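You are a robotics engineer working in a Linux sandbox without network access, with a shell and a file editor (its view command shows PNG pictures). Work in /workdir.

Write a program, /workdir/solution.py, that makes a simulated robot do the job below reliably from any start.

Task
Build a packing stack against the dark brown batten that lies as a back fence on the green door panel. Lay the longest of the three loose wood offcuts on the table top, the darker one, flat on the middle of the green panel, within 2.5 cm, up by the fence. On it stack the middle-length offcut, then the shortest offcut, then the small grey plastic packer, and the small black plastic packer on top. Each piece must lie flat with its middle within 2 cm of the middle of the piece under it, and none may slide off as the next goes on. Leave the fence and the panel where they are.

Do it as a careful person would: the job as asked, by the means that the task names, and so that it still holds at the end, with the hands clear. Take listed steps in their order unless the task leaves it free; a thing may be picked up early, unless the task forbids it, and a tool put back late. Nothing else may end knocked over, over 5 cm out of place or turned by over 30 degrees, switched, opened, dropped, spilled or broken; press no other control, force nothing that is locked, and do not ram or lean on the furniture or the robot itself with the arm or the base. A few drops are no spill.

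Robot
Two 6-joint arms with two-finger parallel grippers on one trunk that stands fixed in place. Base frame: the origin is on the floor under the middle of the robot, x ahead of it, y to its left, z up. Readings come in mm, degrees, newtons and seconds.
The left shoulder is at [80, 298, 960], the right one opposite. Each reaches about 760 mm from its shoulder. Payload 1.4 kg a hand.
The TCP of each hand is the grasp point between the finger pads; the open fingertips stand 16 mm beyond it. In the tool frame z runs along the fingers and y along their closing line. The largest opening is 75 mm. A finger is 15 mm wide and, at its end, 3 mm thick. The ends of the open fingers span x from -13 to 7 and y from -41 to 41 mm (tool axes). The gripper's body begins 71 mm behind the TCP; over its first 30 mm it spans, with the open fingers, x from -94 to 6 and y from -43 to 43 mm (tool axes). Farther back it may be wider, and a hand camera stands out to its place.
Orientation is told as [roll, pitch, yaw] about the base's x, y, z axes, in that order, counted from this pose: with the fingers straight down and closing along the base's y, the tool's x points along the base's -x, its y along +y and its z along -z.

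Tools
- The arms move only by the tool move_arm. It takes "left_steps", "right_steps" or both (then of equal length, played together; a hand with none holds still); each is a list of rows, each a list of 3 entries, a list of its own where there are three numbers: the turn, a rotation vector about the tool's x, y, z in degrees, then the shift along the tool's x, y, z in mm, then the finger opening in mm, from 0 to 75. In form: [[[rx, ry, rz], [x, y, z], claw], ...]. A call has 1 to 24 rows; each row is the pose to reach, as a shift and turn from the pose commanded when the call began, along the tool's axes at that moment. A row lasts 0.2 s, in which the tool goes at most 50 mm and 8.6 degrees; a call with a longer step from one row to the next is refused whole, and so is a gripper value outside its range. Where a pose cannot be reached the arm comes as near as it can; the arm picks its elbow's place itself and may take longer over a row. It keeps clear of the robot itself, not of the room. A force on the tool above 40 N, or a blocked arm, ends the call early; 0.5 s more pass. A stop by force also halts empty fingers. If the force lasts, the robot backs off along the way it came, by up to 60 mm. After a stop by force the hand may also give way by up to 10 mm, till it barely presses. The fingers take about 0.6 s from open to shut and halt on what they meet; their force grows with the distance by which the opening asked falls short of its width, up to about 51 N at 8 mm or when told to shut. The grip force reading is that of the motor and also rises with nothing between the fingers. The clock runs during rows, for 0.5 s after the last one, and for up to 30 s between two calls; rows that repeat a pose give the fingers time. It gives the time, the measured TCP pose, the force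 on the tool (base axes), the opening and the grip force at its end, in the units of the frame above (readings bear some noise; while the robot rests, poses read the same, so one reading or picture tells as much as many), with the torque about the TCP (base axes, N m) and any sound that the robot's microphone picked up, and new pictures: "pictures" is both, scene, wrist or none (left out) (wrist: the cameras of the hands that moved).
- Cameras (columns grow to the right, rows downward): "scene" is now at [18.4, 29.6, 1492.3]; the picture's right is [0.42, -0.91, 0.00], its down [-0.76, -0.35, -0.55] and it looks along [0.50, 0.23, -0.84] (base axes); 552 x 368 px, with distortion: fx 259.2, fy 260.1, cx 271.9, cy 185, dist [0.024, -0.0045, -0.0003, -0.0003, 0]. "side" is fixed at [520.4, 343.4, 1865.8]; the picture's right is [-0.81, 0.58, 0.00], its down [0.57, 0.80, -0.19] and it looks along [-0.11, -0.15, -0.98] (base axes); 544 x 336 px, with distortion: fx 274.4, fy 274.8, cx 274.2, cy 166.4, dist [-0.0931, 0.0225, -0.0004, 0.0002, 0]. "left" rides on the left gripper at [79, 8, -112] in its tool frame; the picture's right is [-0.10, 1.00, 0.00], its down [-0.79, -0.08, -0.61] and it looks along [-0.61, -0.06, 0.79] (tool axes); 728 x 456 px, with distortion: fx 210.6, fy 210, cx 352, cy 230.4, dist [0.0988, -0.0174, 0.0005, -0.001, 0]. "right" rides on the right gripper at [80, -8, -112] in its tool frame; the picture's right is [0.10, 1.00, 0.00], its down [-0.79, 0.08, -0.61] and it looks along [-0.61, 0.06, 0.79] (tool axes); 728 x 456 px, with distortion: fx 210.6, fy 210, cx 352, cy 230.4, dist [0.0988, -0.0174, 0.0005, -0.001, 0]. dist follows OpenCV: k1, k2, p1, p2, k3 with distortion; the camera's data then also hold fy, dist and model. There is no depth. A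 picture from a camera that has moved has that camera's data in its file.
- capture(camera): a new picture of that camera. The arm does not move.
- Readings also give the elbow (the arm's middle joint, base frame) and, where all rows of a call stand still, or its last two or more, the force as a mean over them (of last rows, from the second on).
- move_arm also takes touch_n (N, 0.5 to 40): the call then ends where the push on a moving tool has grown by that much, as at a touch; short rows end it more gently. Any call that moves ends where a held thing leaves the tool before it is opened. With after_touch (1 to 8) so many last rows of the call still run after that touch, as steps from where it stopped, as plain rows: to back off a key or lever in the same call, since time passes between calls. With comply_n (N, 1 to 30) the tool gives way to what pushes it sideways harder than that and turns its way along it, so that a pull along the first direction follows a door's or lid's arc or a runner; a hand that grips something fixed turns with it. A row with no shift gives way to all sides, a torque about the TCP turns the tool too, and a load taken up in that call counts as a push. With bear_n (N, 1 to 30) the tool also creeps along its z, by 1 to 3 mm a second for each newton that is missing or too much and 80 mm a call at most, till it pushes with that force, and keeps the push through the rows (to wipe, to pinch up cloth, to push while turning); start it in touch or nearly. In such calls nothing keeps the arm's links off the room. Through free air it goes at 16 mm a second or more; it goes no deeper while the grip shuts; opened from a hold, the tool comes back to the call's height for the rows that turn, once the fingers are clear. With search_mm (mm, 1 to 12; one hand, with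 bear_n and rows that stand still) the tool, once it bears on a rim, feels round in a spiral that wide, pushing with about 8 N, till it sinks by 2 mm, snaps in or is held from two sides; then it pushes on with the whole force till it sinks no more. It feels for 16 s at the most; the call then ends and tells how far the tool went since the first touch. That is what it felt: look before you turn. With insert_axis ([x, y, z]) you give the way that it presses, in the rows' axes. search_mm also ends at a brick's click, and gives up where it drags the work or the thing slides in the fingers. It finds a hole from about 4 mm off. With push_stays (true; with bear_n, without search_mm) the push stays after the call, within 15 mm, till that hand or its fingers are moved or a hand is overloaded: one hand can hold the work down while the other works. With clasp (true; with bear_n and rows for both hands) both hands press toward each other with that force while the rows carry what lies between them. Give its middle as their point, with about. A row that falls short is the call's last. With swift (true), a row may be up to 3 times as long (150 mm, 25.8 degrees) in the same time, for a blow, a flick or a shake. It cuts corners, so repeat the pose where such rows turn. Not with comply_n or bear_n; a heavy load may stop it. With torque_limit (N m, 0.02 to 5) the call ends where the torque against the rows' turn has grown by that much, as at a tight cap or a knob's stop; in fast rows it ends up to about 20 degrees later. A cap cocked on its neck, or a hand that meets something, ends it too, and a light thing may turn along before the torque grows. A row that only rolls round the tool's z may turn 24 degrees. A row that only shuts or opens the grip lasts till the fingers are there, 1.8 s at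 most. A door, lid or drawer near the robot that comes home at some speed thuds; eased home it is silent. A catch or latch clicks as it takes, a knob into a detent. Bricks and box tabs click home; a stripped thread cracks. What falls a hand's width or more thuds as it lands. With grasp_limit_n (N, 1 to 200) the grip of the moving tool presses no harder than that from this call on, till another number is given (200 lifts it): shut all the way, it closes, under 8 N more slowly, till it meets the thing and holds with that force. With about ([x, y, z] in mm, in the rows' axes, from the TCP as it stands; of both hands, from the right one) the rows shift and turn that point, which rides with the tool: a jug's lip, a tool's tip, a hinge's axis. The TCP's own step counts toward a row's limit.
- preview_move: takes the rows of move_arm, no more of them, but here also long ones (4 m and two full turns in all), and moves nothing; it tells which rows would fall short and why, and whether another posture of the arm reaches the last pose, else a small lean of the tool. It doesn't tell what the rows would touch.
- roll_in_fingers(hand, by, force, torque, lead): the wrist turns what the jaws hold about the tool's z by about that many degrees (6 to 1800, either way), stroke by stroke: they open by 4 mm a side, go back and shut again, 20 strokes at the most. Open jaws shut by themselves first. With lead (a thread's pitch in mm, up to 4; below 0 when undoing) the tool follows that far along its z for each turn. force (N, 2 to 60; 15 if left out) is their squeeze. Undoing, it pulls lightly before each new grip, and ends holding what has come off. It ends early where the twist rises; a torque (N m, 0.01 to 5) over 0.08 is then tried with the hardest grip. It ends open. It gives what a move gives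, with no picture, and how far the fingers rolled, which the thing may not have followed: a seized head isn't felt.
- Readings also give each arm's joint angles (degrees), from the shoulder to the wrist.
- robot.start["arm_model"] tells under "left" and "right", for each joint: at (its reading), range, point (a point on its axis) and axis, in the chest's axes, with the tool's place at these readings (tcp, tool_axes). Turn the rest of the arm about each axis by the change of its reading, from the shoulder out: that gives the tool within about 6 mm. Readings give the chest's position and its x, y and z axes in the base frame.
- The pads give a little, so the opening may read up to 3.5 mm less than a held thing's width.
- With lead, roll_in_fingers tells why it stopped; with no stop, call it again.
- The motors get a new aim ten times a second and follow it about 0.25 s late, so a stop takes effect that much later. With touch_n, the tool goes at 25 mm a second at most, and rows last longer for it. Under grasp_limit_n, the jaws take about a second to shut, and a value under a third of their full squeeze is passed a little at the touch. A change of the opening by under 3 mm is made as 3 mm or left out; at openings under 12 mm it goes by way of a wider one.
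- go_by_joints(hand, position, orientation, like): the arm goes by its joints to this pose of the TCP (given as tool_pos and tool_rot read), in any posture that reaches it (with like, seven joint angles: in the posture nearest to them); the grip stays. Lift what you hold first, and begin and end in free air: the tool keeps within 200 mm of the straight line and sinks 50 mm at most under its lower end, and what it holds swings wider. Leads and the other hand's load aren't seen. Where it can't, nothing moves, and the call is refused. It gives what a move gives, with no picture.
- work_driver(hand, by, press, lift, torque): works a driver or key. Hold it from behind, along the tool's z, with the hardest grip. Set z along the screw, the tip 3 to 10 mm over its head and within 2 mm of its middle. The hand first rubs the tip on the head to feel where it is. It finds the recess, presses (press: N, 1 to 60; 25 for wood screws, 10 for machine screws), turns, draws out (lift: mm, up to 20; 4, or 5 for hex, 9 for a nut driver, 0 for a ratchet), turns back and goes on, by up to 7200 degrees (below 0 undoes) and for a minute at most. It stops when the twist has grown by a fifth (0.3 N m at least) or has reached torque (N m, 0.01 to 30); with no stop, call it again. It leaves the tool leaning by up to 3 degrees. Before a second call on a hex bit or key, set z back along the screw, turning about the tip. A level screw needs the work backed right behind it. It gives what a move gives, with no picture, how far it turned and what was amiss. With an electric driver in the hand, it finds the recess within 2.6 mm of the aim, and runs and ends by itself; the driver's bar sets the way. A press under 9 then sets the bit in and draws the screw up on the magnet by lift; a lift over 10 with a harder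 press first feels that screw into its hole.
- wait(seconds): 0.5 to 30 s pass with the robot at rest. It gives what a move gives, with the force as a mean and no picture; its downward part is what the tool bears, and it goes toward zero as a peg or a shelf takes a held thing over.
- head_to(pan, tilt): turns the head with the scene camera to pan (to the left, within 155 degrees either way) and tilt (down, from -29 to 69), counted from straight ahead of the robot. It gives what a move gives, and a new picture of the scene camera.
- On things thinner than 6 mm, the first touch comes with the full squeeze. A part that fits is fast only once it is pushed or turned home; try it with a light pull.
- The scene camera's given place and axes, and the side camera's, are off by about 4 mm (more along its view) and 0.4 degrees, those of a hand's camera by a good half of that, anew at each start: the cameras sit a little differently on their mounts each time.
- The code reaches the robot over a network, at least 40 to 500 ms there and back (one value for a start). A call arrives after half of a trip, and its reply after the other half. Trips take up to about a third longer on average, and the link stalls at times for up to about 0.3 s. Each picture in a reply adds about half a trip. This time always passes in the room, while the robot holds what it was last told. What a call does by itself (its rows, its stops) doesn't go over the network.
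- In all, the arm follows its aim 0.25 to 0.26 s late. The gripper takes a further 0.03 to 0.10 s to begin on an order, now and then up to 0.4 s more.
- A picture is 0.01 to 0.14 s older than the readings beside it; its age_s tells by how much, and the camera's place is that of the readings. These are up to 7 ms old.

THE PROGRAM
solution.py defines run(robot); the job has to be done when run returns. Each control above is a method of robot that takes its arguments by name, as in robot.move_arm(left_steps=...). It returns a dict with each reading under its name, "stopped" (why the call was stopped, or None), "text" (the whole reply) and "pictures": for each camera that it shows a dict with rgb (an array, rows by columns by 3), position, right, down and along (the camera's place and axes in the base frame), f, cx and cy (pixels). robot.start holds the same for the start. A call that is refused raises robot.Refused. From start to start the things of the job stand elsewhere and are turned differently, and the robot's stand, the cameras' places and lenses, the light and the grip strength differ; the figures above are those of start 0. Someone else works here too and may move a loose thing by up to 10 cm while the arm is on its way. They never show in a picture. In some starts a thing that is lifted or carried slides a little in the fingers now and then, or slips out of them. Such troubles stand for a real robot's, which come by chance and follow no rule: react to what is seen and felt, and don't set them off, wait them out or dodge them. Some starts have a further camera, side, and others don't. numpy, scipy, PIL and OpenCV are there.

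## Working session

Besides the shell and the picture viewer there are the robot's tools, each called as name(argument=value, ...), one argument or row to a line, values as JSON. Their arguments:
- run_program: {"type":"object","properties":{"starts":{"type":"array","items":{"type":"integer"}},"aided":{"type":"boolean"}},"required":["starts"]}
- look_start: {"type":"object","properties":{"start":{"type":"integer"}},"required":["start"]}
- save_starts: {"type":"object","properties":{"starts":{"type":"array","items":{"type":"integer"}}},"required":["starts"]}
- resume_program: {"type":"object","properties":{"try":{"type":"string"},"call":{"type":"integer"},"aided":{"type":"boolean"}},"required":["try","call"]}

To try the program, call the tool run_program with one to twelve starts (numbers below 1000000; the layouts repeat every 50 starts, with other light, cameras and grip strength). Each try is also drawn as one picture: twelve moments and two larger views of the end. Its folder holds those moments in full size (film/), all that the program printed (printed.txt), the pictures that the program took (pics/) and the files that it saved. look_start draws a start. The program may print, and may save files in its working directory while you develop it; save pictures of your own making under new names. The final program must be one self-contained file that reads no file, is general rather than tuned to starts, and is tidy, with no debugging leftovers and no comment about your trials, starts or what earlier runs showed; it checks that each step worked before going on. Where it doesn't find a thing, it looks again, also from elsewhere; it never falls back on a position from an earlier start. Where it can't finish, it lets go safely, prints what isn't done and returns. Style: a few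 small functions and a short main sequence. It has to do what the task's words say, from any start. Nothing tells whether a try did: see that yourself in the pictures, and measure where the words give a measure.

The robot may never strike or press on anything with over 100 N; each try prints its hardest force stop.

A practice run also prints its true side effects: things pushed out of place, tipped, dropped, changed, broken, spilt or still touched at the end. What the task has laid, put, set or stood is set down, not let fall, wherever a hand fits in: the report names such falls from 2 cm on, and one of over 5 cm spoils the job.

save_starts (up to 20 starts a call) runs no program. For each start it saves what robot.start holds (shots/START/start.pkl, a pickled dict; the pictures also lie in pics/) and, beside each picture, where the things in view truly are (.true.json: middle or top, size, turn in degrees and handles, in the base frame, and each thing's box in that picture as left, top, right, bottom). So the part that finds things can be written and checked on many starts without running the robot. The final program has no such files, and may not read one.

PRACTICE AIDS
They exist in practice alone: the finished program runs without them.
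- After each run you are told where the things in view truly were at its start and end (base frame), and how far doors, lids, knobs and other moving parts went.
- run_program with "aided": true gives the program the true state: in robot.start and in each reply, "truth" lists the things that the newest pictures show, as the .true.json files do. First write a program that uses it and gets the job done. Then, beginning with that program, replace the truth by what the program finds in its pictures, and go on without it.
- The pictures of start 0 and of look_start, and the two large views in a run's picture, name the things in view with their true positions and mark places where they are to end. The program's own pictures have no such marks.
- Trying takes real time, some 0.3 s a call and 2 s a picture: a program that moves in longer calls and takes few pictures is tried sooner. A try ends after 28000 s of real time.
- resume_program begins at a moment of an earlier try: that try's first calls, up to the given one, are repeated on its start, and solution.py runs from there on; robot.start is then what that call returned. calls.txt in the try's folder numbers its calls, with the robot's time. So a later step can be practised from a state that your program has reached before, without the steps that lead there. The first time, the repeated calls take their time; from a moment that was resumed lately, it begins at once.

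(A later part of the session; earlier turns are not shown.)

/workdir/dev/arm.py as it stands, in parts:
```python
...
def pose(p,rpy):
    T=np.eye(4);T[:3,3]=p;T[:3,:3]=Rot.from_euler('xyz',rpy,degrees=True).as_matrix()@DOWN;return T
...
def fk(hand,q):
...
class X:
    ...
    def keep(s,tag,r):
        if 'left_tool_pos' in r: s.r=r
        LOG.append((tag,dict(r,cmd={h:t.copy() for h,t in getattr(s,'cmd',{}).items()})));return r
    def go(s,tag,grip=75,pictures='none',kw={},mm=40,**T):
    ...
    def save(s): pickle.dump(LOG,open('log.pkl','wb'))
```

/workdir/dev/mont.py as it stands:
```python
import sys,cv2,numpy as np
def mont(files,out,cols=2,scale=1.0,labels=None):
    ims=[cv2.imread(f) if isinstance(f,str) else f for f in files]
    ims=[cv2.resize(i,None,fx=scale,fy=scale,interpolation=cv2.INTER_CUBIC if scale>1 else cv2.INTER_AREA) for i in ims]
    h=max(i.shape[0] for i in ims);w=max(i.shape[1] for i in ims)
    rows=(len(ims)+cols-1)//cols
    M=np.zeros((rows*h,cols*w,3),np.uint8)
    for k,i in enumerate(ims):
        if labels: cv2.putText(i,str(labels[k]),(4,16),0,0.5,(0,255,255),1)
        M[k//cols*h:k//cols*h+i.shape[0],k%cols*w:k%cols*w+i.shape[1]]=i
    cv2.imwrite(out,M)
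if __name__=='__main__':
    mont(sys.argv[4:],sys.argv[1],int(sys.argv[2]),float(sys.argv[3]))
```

View /workdir/v/a.png

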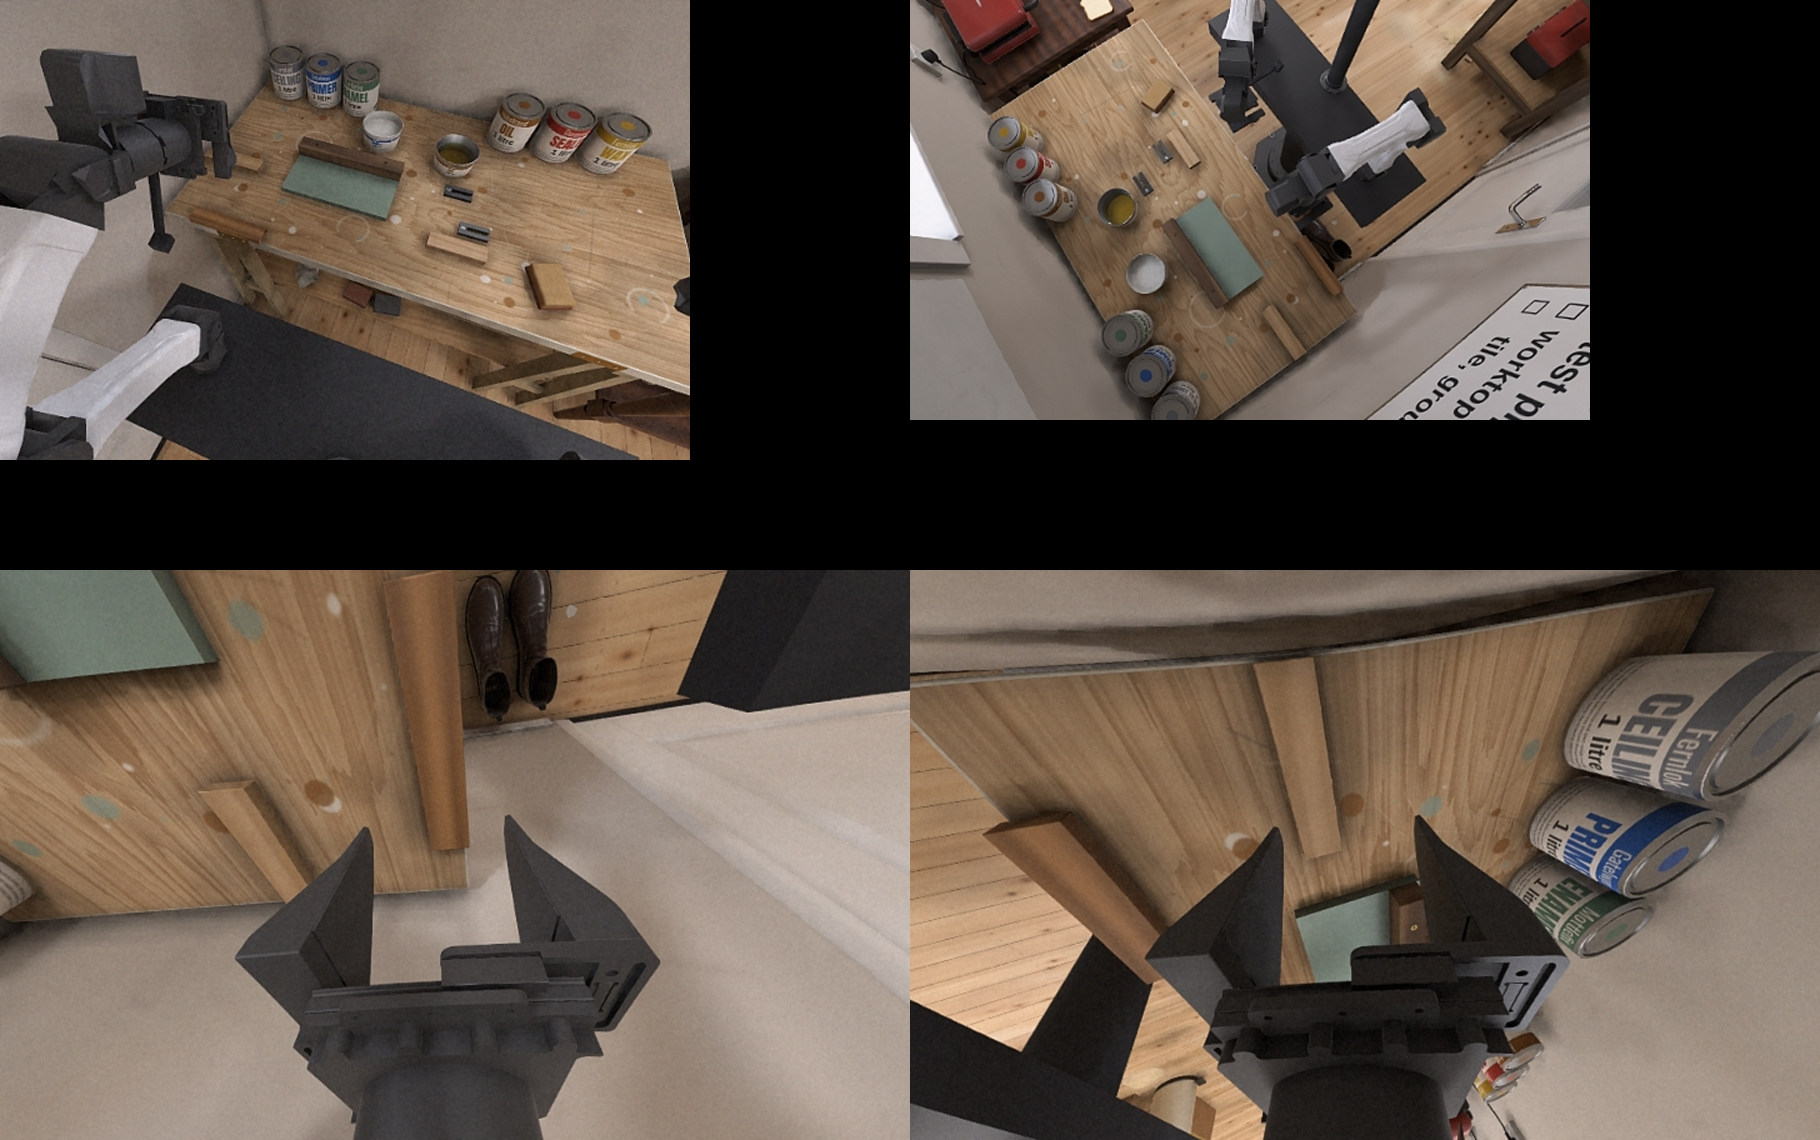

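```bash
cd /workdir/dev; cat > cam.py <<'E'
import numpy as np, cv2, pickle
from scipy.spatial.transform import Rotation as Rot
TABLE=800.
class View:
    def __init__(s,p):
        s.rgb=np.ascontiguousarray(p['rgb'])
        s.T=np.eye(4); s.T[:3,:3]=Rot.from_matrix(np.array([p['right'],p['down'],p['along']]).T).as_matrix(); s.T[:3,3]=p['position']
        s.T0=s.T.copy()
        s.f=np.array([p['f'],p.get('fy',p['f'])]); s.c=np.array([p['cx'],p['cy']]); s.dist=np.array(p.get('dist',np.zeros(5)),float)
    def project(s,P,T=None):
        T=s.T if T is None else T
        q=(P-T[:3,3])@T[:3,:3]
        z=np.maximum(q[...,2],1e-3)
        x,y=q[...,0]/z,q[...,1]/z; r=x*x+y*y
        bad=r>3.2; r=np.minimum(r,3.2)
        k1,k2,p1,p2,k3=s.dist
        g=1+r*(k1+r*(k2+r*k3))
        uv=np.stack([x*g+2*p1*x*y+p2*(r+2*x*x),y*g+p1*(r+2*y*y)+2*p2*x*y],-1)*s.f+s.c
        uv[bad]=-1e4
        return uv
    def ortho(s,lo,hi,res,z=TABLE,img=None):
        X,Y=np.meshgrid(np.arange(lo[0],hi[0],res),np.arange(lo[1],hi[1],res),indexing='ij')
        uv=s.project(np.stack([X,Y,np.full_like(X,z,dtype=float)],-1)).astype(np.float32)
        return cv2.remap(s.rgb if img is None else img,uv[...,0],uv[...,1],cv2.INTER_CUBIC)
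def box(c,size,yaw):
    R=Rot.from_euler('z',yaw,degrees=True).as_matrix()
    return np.array([[a,b,d] for a in(-.5,.5) for b in(-.5,.5) for d in(-.5,.5)])*size@R.T+c
EDG=[(i,j) for i in range(8) for j in range(i) if bin(i^j).count('1')==1]
def draw(img,v,C,col=(255,0,255),k=1):
    for i,j in EDG:
        uv=v.project(np.linspace(C[i],C[j],12))
        if (uv>-5000).all(): cv2.polylines(img,[(((uv+.5)*k-.5)*16).astype(np.int32)],False,col,1,cv2.LINE_AA,4)
def views(run):
    L=pickle.load(open(f'/workdir/runs/{run}/log.pkl','rb'))
    return [(t,c,View(p),r) for t,r in L for c,p in r['pictures'].items()]
E
python3 - <<'E'
from cam import *; from mont import mont
ims=[]
for s in (0,3,8,19):
    V=[v for t,c,v,r in views(f'004_start{s}') if t=='head']
    o=V[2].ortho((150,-850),(1150,750),2.)
    ims.append(o[::-1,::-1,::-1].copy())
mont(ims,'/workdir/v/a.png',2)
E
```

```text
(no output)
```

View /workdir/v/a.png

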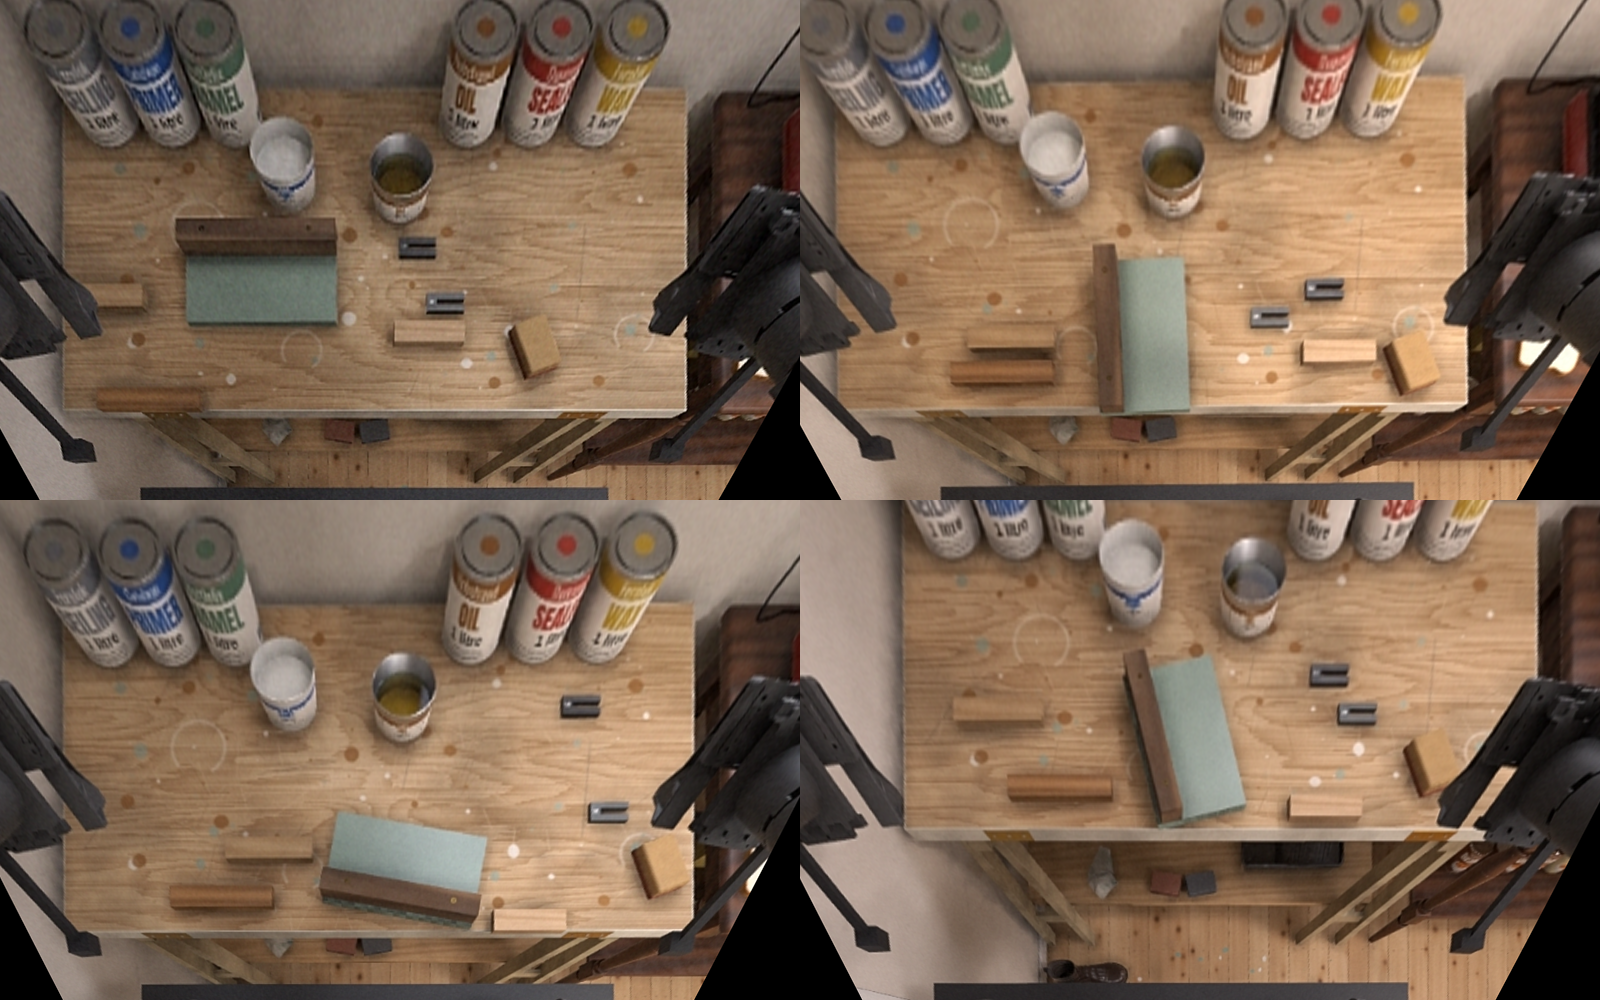

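```bash
cd /workdir/dev; python3 - <<'E'
from cam import *; from mont import mont
ims=[]
V=[x for x in views('004_start8') if x[1] in('left','right') and x[0]!='start']
for t,c,v,r in [V[i] for i in (0,1,4,7,10,15)]:
    im=v.rgb[...,::-1].copy()
    for th in r['truth']:
        if 'size' in th and 'tin' not in th['name']: draw(im,v,box(th['centre'],th['size'],th['yaw']))
    ims.append(im)
mont(ims,'/workdir/v/a.png',2)
E
```

```text
(no output)
```

View /workdir/v/a.png

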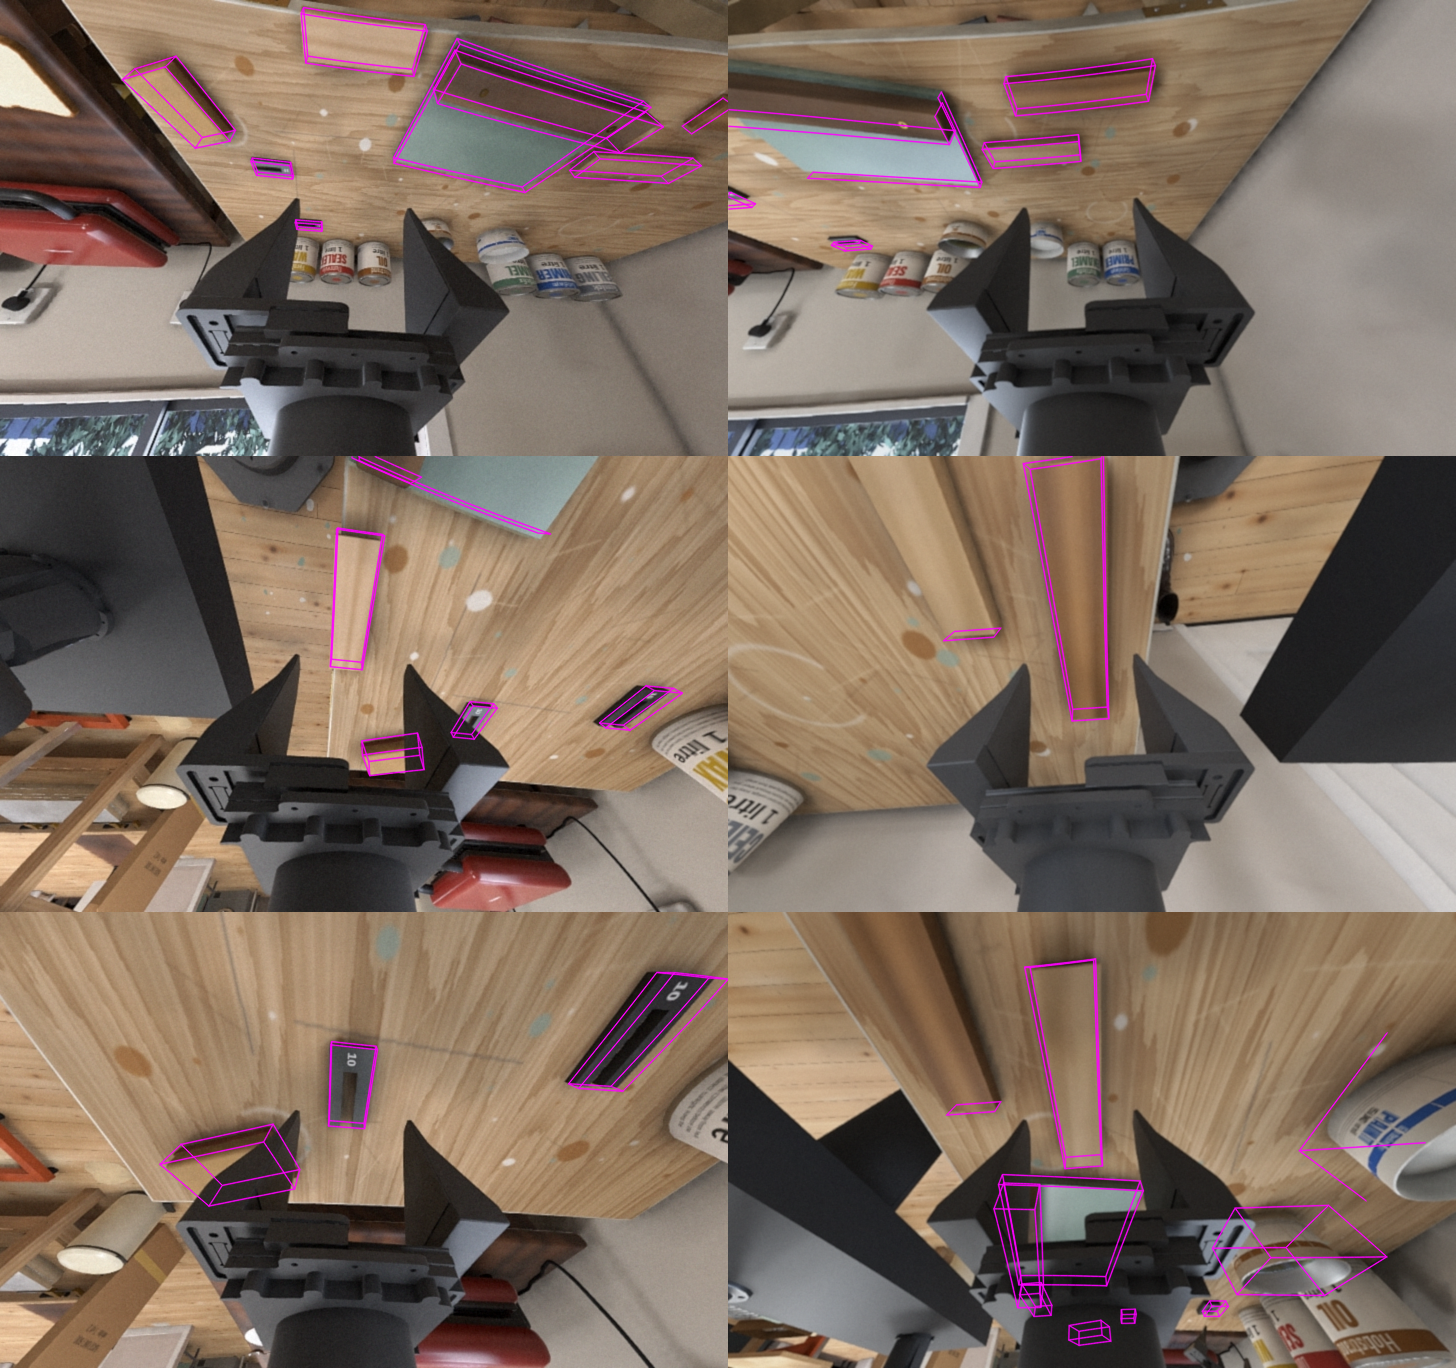

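```bash
cd /workdir/dev; cat > loc.py <<'E'
from cam import *
import time
LO,HI,RES=np.array([100.,-900]),np.array([1200.,800]),2.0
RNG=np.random.default_rng(0)
def climb(score,spread,n=400,rounds=12):
    mean,cov=np.zeros(len(spread)),np.diag(np.square(spread))
    best,top=mean,-np.inf
    for _ in range(rounds):
        x=RNG.multivariate_normal(mean,cov,n); x[0]=best
        s=score(x); o=np.argsort(-s)[:n//12]
        best,top=x[o[0]],s[o[0]]
        d=x[o]-mean; mean=x[o].mean(0); cov=0.25*cov+0.75*(0.7*np.cov(x[o].T)+0.3*d.T@d/len(o))
    return best,top
def woody(rgb):
    r,g,b=np.moveaxis(rgb.astype(np.float32)+1,-1,0)
    return (r>1.06*g)&(r>1.25*b)&(r>55)
def grain(o,mask):
    L=np.log(o.astype(np.float32)+12)
    F=np.dstack([L.mean(-1),1.5*(L[...,0]-L[...,2])])
    m=mask.astype(np.float32)[...,None]
    blur=lambda s:cv2.GaussianBlur(F*m,(0,0),s)/(cv2.GaussianBlur(m,(0,0),s)[...,None]+1e-3)
    G=(blur(0.8)-blur(4))*m
    return np.tanh(G/0.04).astype(np.float32)
def fill(m,k):
    return cv2.morphologyEx(m.astype(np.uint8),cv2.MORPH_CLOSE,cv2.getStructuringElement(2,(k,k)))
def flat_view(v,sharp):
    img=cv2.GaussianBlur(v.rgb,(0,0),sharp) if sharp else v.rgb
    o=v.ortho(LO,HI,RES,img=img)
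    m=cv2.erode(fill(woody(o),19),np.ones((5,5)))>0
    return o,m
def nudge(T,xi,about):
    D=np.eye(4);D[:3,:3]=Rot.from_rotvec(xi[3:],degrees=True).as_matrix();D[:3,3]=about-D[:3,:3]@about+xi[:3]
    return D@T
def locate(v,M,Mm,about,verbose=False):
    for reach,spread in ((24,[5,5,5,3,3,3]),(6,[2,2,2,.8,.8,.8]),(3,[1,1,1,.4,.4,.4])):
        o,m=flat_view(v,1.0); G=grain(o,m); h=14
        C=v.T[:3,3]; S=[];P=[]
        for i in range(h+reach,G.shape[0]-h-reach,h):
            for j in range(h+reach,G.shape[1]-h-reach,h):
                p=np.append(LO+RES*(np.array([i,j])-.5),TABLE)
                if np.linalg.norm(p-C)>2.8*(C[2]-TABLE) or m[i-h:i+h,j-h:j+h].mean()<.6 or Mm[i-h:i+h,j-h:j+h].mean()<.5: continue
                S.append(cv2.matchTemplate(M[i-h-reach:i+h+reach,j-h-reach:j+h+reach],G[i-h:i+h,j-h:j+h],cv2.TM_CCOEFF_NORMED));P.append(p)
        S=np.array(S);P=np.array(P)
        rays=(P-C)@v.T[:3,:3]
        def ground(T):
            d=rays@T[:3,:3].T; return (T[:3,3]+d*((TABLE-T[2,3])/d[:,2:]))[:,:2]
        J=np.stack([(ground(nudge(v.T,e*.1,about))-P[:,:2])*10/RES for e in np.eye(6)])
        W=np.maximum(S,0)**2
        from scipy.ndimage import map_coordinates
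        def score(x):
            d=np.einsum('ck,kpa->acp',x,J)+reach
            return map_coordinates(W,[np.broadcast_to(np.arange(len(P)),d[0].shape),d[0],d[1]],order=1).sum(1)-0.05*((x/spread)**2).sum(1)
        xi,top=climb(score,spread,n=1200 if reach>10 else 300)
        v.T=nudge(v.T,xi,about)
    return top/len(P),len(P)
E
cat > t_loc.py <<'E'
from loc import *; from arm import read; import sys
from mont import mont
np.set_printoptions(precision=1,suppress=True,linewidth=200)
for run in sys.argv[1:]:
    V=views(run); head=[v for t,c,v,r in V if t=='head'][-1]
    o,Mm=flat_view(head,0); M=grain(o,Mm)
    cv2.imwrite('/workdir/v/map.png',(M[::-1,::-1,0]*120+128).astype(np.uint8))
    for t,c,v,r in V:
        if c not in('left','right') or t=='start': continue
        tcp=np.array(r[c+'_tool_pos']);t0=time.time()
        q=locate(v,M,Mm,tcp); D=v.T@np.linalg.inv(v.T0)
        print(run,t,c,tcp,'q=%.2f n=%d'%q,(D@np.append(tcp,1))[:3]-tcp,Rot.from_matrix(D[:3,:3]).as_rotvec(degrees=True),'%.1fs'%(time.time()-t0))
E
python3 t_loc.py 004_start8 004_start3 | sort -k1,1 -k3,3 -s
```

```text
004_start3 survey1 left [ 299.5  299.6 1069. ] q=0.33 n=646 [2.1 2.3 0.6] [ 1.4 -3.4  1. ] 2.1s
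004_start3 survey2 left [ 446.   261.5 1050.8] q=0.37 n=611 [2.7 0.2 0.5] [ 1.2 -3.4  1.1] 2.3s
004_start3 hover left [394.  339.  936.5] q=0.45 n=268 [ 0.   2.5 -1.7] [ 2.5 -2.1  0.2] 1.3s
004_start3 hover left [397.5 339.2 873.5] q=0.44 n=169 [ 0.3  2.5 -1.4] [ 2.5 -2.2  0.4] 0.9s
004_start3 hover left [461.9 319.9 940.8] q=0.41 n=266 [-0.2  4.1 -1.3] [ 2.3 -2.5  0.5] 1.2s
004_start3 hover left [465.8 321.7 875.3] q=0.43 n=172 [ 0.1  2.7 -0.8] [ 2.3 -2.3  0.4] 0.9s
004_start3 hover left [461.7 321.6 940.1] q=0.31 n=227 [ 0.6 -1.6  1.5] [ 1.3 -3.1  0.5] 1.0s
004_start3 hover left [466.1 319.9 874.1] q=0.30 n=162 [ 0.7 -2.4  1.9] [ 1.3 -2.9  0.6] 0.8s
004_start3 survey1 right [ 298.7 -301.6 1070. ] q=0.33 n=681 [ 4.6 -3.9  4. ] [0.7 0.6 2.3] 2.7s
004_start3 survey2 right [ 446.6 -261.6 1051.7] q=0.41 n=607 [ 6.4 -4.5  3.4] [0.5 0.9 2.4] 2.3s
004_start3 hover right [ 429.2 -318.1  941.8] q=0.37 n=329 [ 8.4 -0.3  3. ] [0.9 0.4 2.2] 1.4s
004_start3 hover right [ 432.7 -319.   875.1] q=0.33 n=232 [ 8.8 -0.   2.9] [0.9 0.4 2.1] 1.1s
004_start3 hover right [ 500.8 -189.5  936.8] q=0.34 n=383 [ 7.  -1.9  2.5] [0.3 0.8 2. ] 1.5s
004_start3 hover right [ 503.5 -188.6  872.3] q=0.39 n=237 [ 7.  -2.7  2. ] [0.3 0.9 2. ] 1.0s
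004_start3 hover right [ 556.1 -293.1  938.4] q=0.36 n=259 [10.3  0.4  1.5] [1.  1.4 2.4] 1.1s
004_start3 hover right [ 557.2 -293.3  871.8] q=0.34 n=186 [11.1 -1.   1.1] [1.4 1.6 2.3] 0.9s
004_start8 survey1 left [ 298.9  301.1 1069.6] q=0.46 n=536 [-0.  -2.3 -1.3] [-1.  -0.6  1.4] 2.0s
004_start8 survey2 left [ 445.2  264.3 1052.5] q=0.56 n=421 [ 0.4 -2.7 -1.3] [-0.9 -0.3  1.3] 1.6s
004_start8 hover left [346.4 304.  939.2] q=0.54 n=237 [ 5.2 -6.4  1.8] [-0.3 -0.2  1.4] 0.9s
004_start8 hover left [344.7 305.9 873.2] q=0.56 n=160 [ 5.7 -5.5  2.2] [-0.4 -0.3  1.3] 0.8s
004_start8 hover left [436.7 212.  941.6] q=0.48 n=224 [ 5.5 -2.9  2.8] [-0.4 -0.2  1.6] 1.0s
004_start8 hover left [440.1 211.7 875. ] q=0.48 n=174 [ 5.5 -2.7  2.5] [-0.4 -0.1  1.6] 0.8s
004_start8 hover left [437.4 211.9 940.1] q=0.33 n=193 [ 4.1 -0.3  1.3] [-0.5 -0.1  1.7] 0.8s
004_start8 hover left [441.5 212.  875.1] q=0.32 n=131 [ 4.5 -2.   1.3] [-0.7  0.2  1.4] 0.7s
004_start8 survey1 right [ 300.7 -301.5 1068.4] q=0.41 n=661 [ 3.3 -4.8  4.1] [ 0.2 -0.9 -0.1] 2.5s
004_start8 survey2 right [ 445.8 -264.9 1051.2] q=0.48 n=552 [ 4.7 -4.9  4.5] [ 0.2 -0.6  0. ] 1.8s
004_start8 hover right [ 297.6 -296.3  939.6] q=0.51 n=266 [ 6.8 -2.7  1.4] [ 0.5 -1.1  0. ] 1.1s
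004_start8 hover right [ 299.6 -298.7  871.3] q=0.53 n=160 [ 7.  -2.1  2.2] [ 0.4 -1.1 -0.1] 0.8s
004_start8 hover right [ 511.7 -454.7  938.4] q=0.41 n=234 [ 8.7 -4.1  3.9] [ 0.3 -0.9 -0. ] 1.0s
004_start8 hover right [ 513.1 -456.5  873.4] q=0.43 n=179 [ 9.1 -6.4  2.7] [ 0.6 -0.8 -0.2] 0.8s
004_start8 hover right [ 719.3 -404.7  942.3] q=0.34 n=202 [ 9.2 -9.8  4.7] [ 0.4 -0.4  0.2] 0.8s
004_start8 hover right [ 720.  -404.7  874.5] q=0.37 n=143 [ 9.2 -9.3  3.2] [ 0.2 -0.   0.2] 0.7s
```

View /workdir/v/map.png

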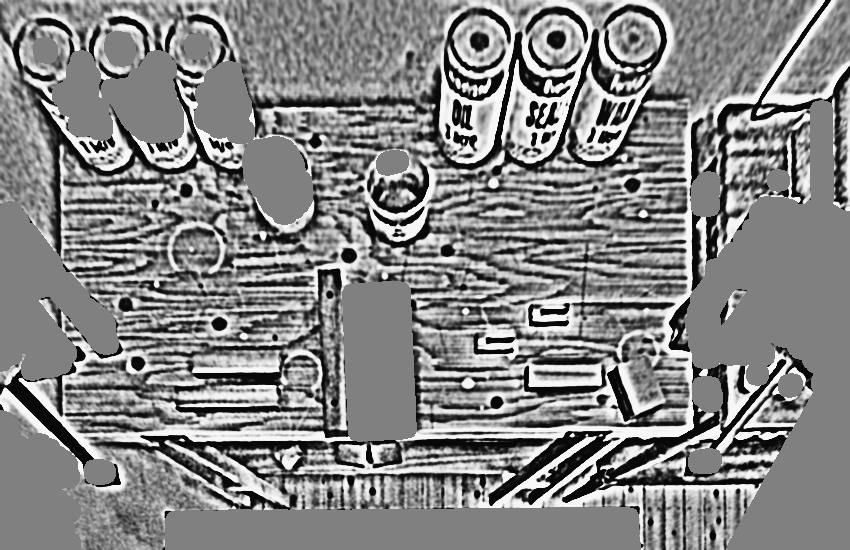

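```bash
cd /workdir/dev; python3 t_loc.py 004_start0 004_start19 | sort -k1,1 -k3,3 -s | cut -c5-; python3 - <<'E'
from arm import *
np.set_printoptions(precision=0,suppress=True)
H=np.array([20,0,1490])
for q in ([10,-40,100,50,0,0],[5,-30,70,40,0,0],[5,-25,65,45,0,0],[5,-20,55,50,0,0],[0,-15,45,55,0,0]):
    T=fk('left',q)
    pts=[T@p for p in ([0,-41,16,1],[100,-10,-112,1],[0,-60,-71,1])]
    print(q,T[:3,3],[ (H+(p[:3]-H)*690/(1490-p[2]))[:2] for p in pts])
E
```

```text
start0 survey1 left [ 298.6  301.5 1069.2] q=0.39 n=541 [-2.1  1.3  1.3] [ 0.8 -3.2 -0.3] 2.2s
start0 survey2 left [ 446.3  262.2 1047.8] q=0.38 n=447 [-3.   0.3  1.9] [ 0.4 -3.  -0.3] 1.7s
start0 hover left [347.8 444.8 937.6] q=0.42 n=166 [-6.9  5.4 -4.9] [ 1.7 -2.5 -0.8] 0.8s
start0 hover left [348.9 444.7 872.4] q=0.40 n=113 [-6.5  6.4 -5.2] [ 1.6 -2.7 -0.6] 0.6s
start0 hover left [540.4 533.2 948.6] q=0.46 n=123 [-10.    1.4  -1.5] [ 2.  -1.9 -0.3] 0.7s
start0 hover left [543.5 533.4 939.7] q=0.44 n=126 [-10.1   1.8  -1.1] [ 1.9 -1.9 -0.2] 0.6s
start0 hover left [548.2 545.1 943.9] q=0.26 n=215 [-6.4 -3.4  2.7] [ 1.6 -2.7 -0.1] 1.0s
start0 hover left [546.3 543.1 874.6] q=0.26 n=179 [-4.4 -3.2  2.6] [ 1.1 -2.4 -0.4] 0.8s
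start0 survey1 right [ 298.5 -300.1 1068.8] q=0.39 n=588 [-3.3 -1.  -1.7] [-1.3 -2.9 -2.1] 2.2s
start0 survey2 right [ 444.9 -260.  1048.8] q=0.38 n=489 [-3.7  1.3 -1.2] [-1.1 -2.9 -2. ] 1.8s
start0 hover right [ 479.  -110.5  941.7] q=0.35 n=307 [-1.9  2.6 -2.9] [-1.9 -3.1 -1.3] 1.2s
start0 hover right [ 480.9 -109.1  874.8] q=0.33 n=206 [-1.6  2.  -2.9] [-1.9 -3.1 -1.3] 0.8s
start0 hover right [ 540.7 -138.9  942. ] q=0.34 n=346 [-2.6  3.8 -2.1] [-1.8 -2.8 -1.5] 1.4s
start0 hover right [ 541.  -140.3  922.3] q=0.36 n=301 [-2.9  3.5 -2.3] [-1.8 -2.7 -1.3] 1.2s
start0 hover right [652.4 -86.2 953.6] q=0.28 n=205 [-8.6  2.2  4.8] [ 0.6 -2.7 -2.1] 0.8s
start0 hover right [653.3 -84.6 887.5] q=0.27 n=117 [-8.5  2.9  5. ] [ 0.6 -2.7 -2.1] 0.6s
start19 survey1 left [ 299.2  301.5 1069.7] q=0.28 n=605 [ 7.6 10.8 -4.4] [ 0.4  1.9 -0.8] 2.1s
start19 survey2 left [ 446.8  258.5 1052.4] q=0.45 n=524 [ 8.2 10.3 -1.9] [ 0.9  2.3 -0.7] 1.8s
start19 hover left [553.8 215.5 943.4] q=0.46 n=307 [ 9.5  8.4 -2.9] [ 0.8  2.3 -1.1] 1.4s
start19 hover left [554.1 216.8 874.5] q=0.44 n=175 [ 9.9  7.6 -2.7] [ 0.5  2.2 -1.1] 0.8s
start19 hover left [699.4 333.5 944.2] q=0.55 n=199 [12.5  5.9 -9.9] [ 0.5  2.8 -0.4] 1.1s
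start19 hover left [701.2 335.1 879.1] q=0.53 n=151 [14.1  5.9 -8.5] [ 0.3  2.6 -0.5] 0.8s
start19 hover left [699.3 336.8 945.2] q=0.39 n=258 [12.8 11.2 -7.4] [ 0.8  2.8 -0.5] 1.1s
start19 hover left [699.6 336.8 876.7] q=0.40 n=184 [11.4 10.8 -7.8] [ 0.8  2.9 -0.5] 1.0s
start19 survey1 right [ 299.1 -301.  1068.6] q=0.23 n=702 [ 9.6  4.5 -4.5] [0.5 0.7 0.3] 2.6s
start19 survey2 right [ 446.4 -260.  1050.1] q=0.40 n=656 [11.4  4.1 -3.8] [0.3 1.  0.3] 2.3s
start19 hover right [ 515.3 -299.   941.4] q=0.34 n=357 [ 8.2  1.9 -3.6] [0.4 1.  0.5] 1.5s
start19 hover right [ 518.3 -301.6  873.1] q=0.29 n=202 [ 8.5  2.6 -3.8] [0.5 1.3 0.5] 1.0s
start19 hover right [ 701.7 -365.1  939. ] q=0.55 n=223 [13.2  3.1 -7.3] [0.3 1.6 0.3] 1.1s
start19 hover right [ 704.4 -364.7  870.7] q=0.55 n=141 [11.8  0.8 -8.7] [0.5 1.7 0.2] 0.8s
start19 hover right [ 777.1 -312.6  944.7] q=0.35 n=148 [ 15.6   7.1 -10.9] [-0.1  1.9  0.3] 0.8s
start19 hover right [ 779.9 -311.9  874.1] q=0.44 n=96 [ 16.6   6.2 -11.2] [0.1 2.  0.4] 0.6s
[10, -40, 100, 50, 0, 0] [ 301.  342. 1118.] [array([566., 552.]), array([259., 539.]), array([504., 567.])]
[5, -30, 70, 40, 0, 0] [ 346.  325. 1322.] [array([1435., 1169.]), array([575., 809.]), array([1124., 1097.])]
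[5, -25, 65, 45, 0, 0] [ 360.  326. 1313.] [array([1401., 1101.]), array([595., 813.]), array([1162., 1079.])]
[5, -20, 55, 50, 0, 0] [ 364.  327. 1335.] [array([1612., 1258.]), array([659., 890.]), array([1356., 1246.])]
[0, -15, 45, 55, 0, 0] [ 369.  300. 1354.] [array([1833., 1288.]), array([725., 917.]), array([1550., 1318.])]
```

```bash
cd /workdir/dev; python3 - <<'E'
import pickle
L=pickle.load(open('/workdir/runs/004_start19/log.pkl','rb'))
for t,r in L:
    for th in r.get('truth',[]):
        if 'oak' in th['name']: print(t,r.get('clock'),r.get('left_tool_pos'),th['centre'],end=' | ')
E
cat > exp3.py <<'E'
import sys
def run(robot):
    old=sys.stdout; sys.stdout=open('out.txt','w')
    x=X(robot)
    r=x.go('park',left=fk('left',[5,-35,82,45,0,0]),right=fk('right',[-5,-35,82,45,0,0]))
    r=x.keep('head',robot.head_to(pan=0,tilt=58))
    r=x.keep('head',robot.capture(camera='scene'))
    x.go('survey1',left=pose([300,270,1070],[0,-20,0]),right=pose([300,-270,1070],[0,-20,0]),pictures='wrist')
    x.go('survey2',left=pose([470,260,1050],[0,-20,0]),right=pose([470,-260,1050],[0,-20,0]),pictures='wrist')
    x.save(); sys.stdout.close(); sys.stdout=old
E
cat arm.py exp3.py > ../solution.py
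```

```text
start 0.0 [279.0, 437.7, 972.6] [554.0, 216.0, 809.0] | lift 2.2 [301.0, 199.4, 1026.2] [554.0, 216.0, 809.0] | park 4.5 [300.7, 341.4, 1120.2] [554.0, 216.0, 809.0] | head 6.2 [300.6, 341.3, 1120.4] [554.0, 216.0, 809.0] | head 8.2 [300.6, 341.4, 1120.3] [554.0, 216.0, 809.0] | head 9.9 [300.6, 341.4, 1120.2] [554.0, 216.0, 809.0] | survey1 12.0 [299.2, 301.5, 1069.7] [554.0, 216.0, 809.0] | survey2 14.3 [446.8, 258.5, 1052.4] [554.0, 216.0, 809.0] | hover 18.3 [553.8, 215.5, 943.4] [554.0, 216.0, 809.0] | hover 19.8 [554.1, 216.8, 874.5] [549.0, 197.0, 809.0] | up 21.8 [527.4, 219.2, 981.5] [539.0, 159.0, 809.0] | hover 24.0 [699.4, 333.5, 944.2] [539.0, 159.0, 809.0] | hover 25.5 [701.2, 335.1, 879.1] [539.0, 159.0, 809.0] | up 27.5 [676.2, 331.2, 1005.8] [539.0, 159.0, 809.0] | hover 33.2 [695.8, 339.3, 943.8] [539.0, 159.0, 809.0] | hover 34.2 [699.3, 336.8, 945.2] [539.0, 159.0, 809.0] | hover 35.7 [699.6, 336.8, 876.7] [539.0, 159.0, 809.0] | up 37.9 [676.6, 336.4, 1004.8] [539.0, 159.0, 809.0] | 
```

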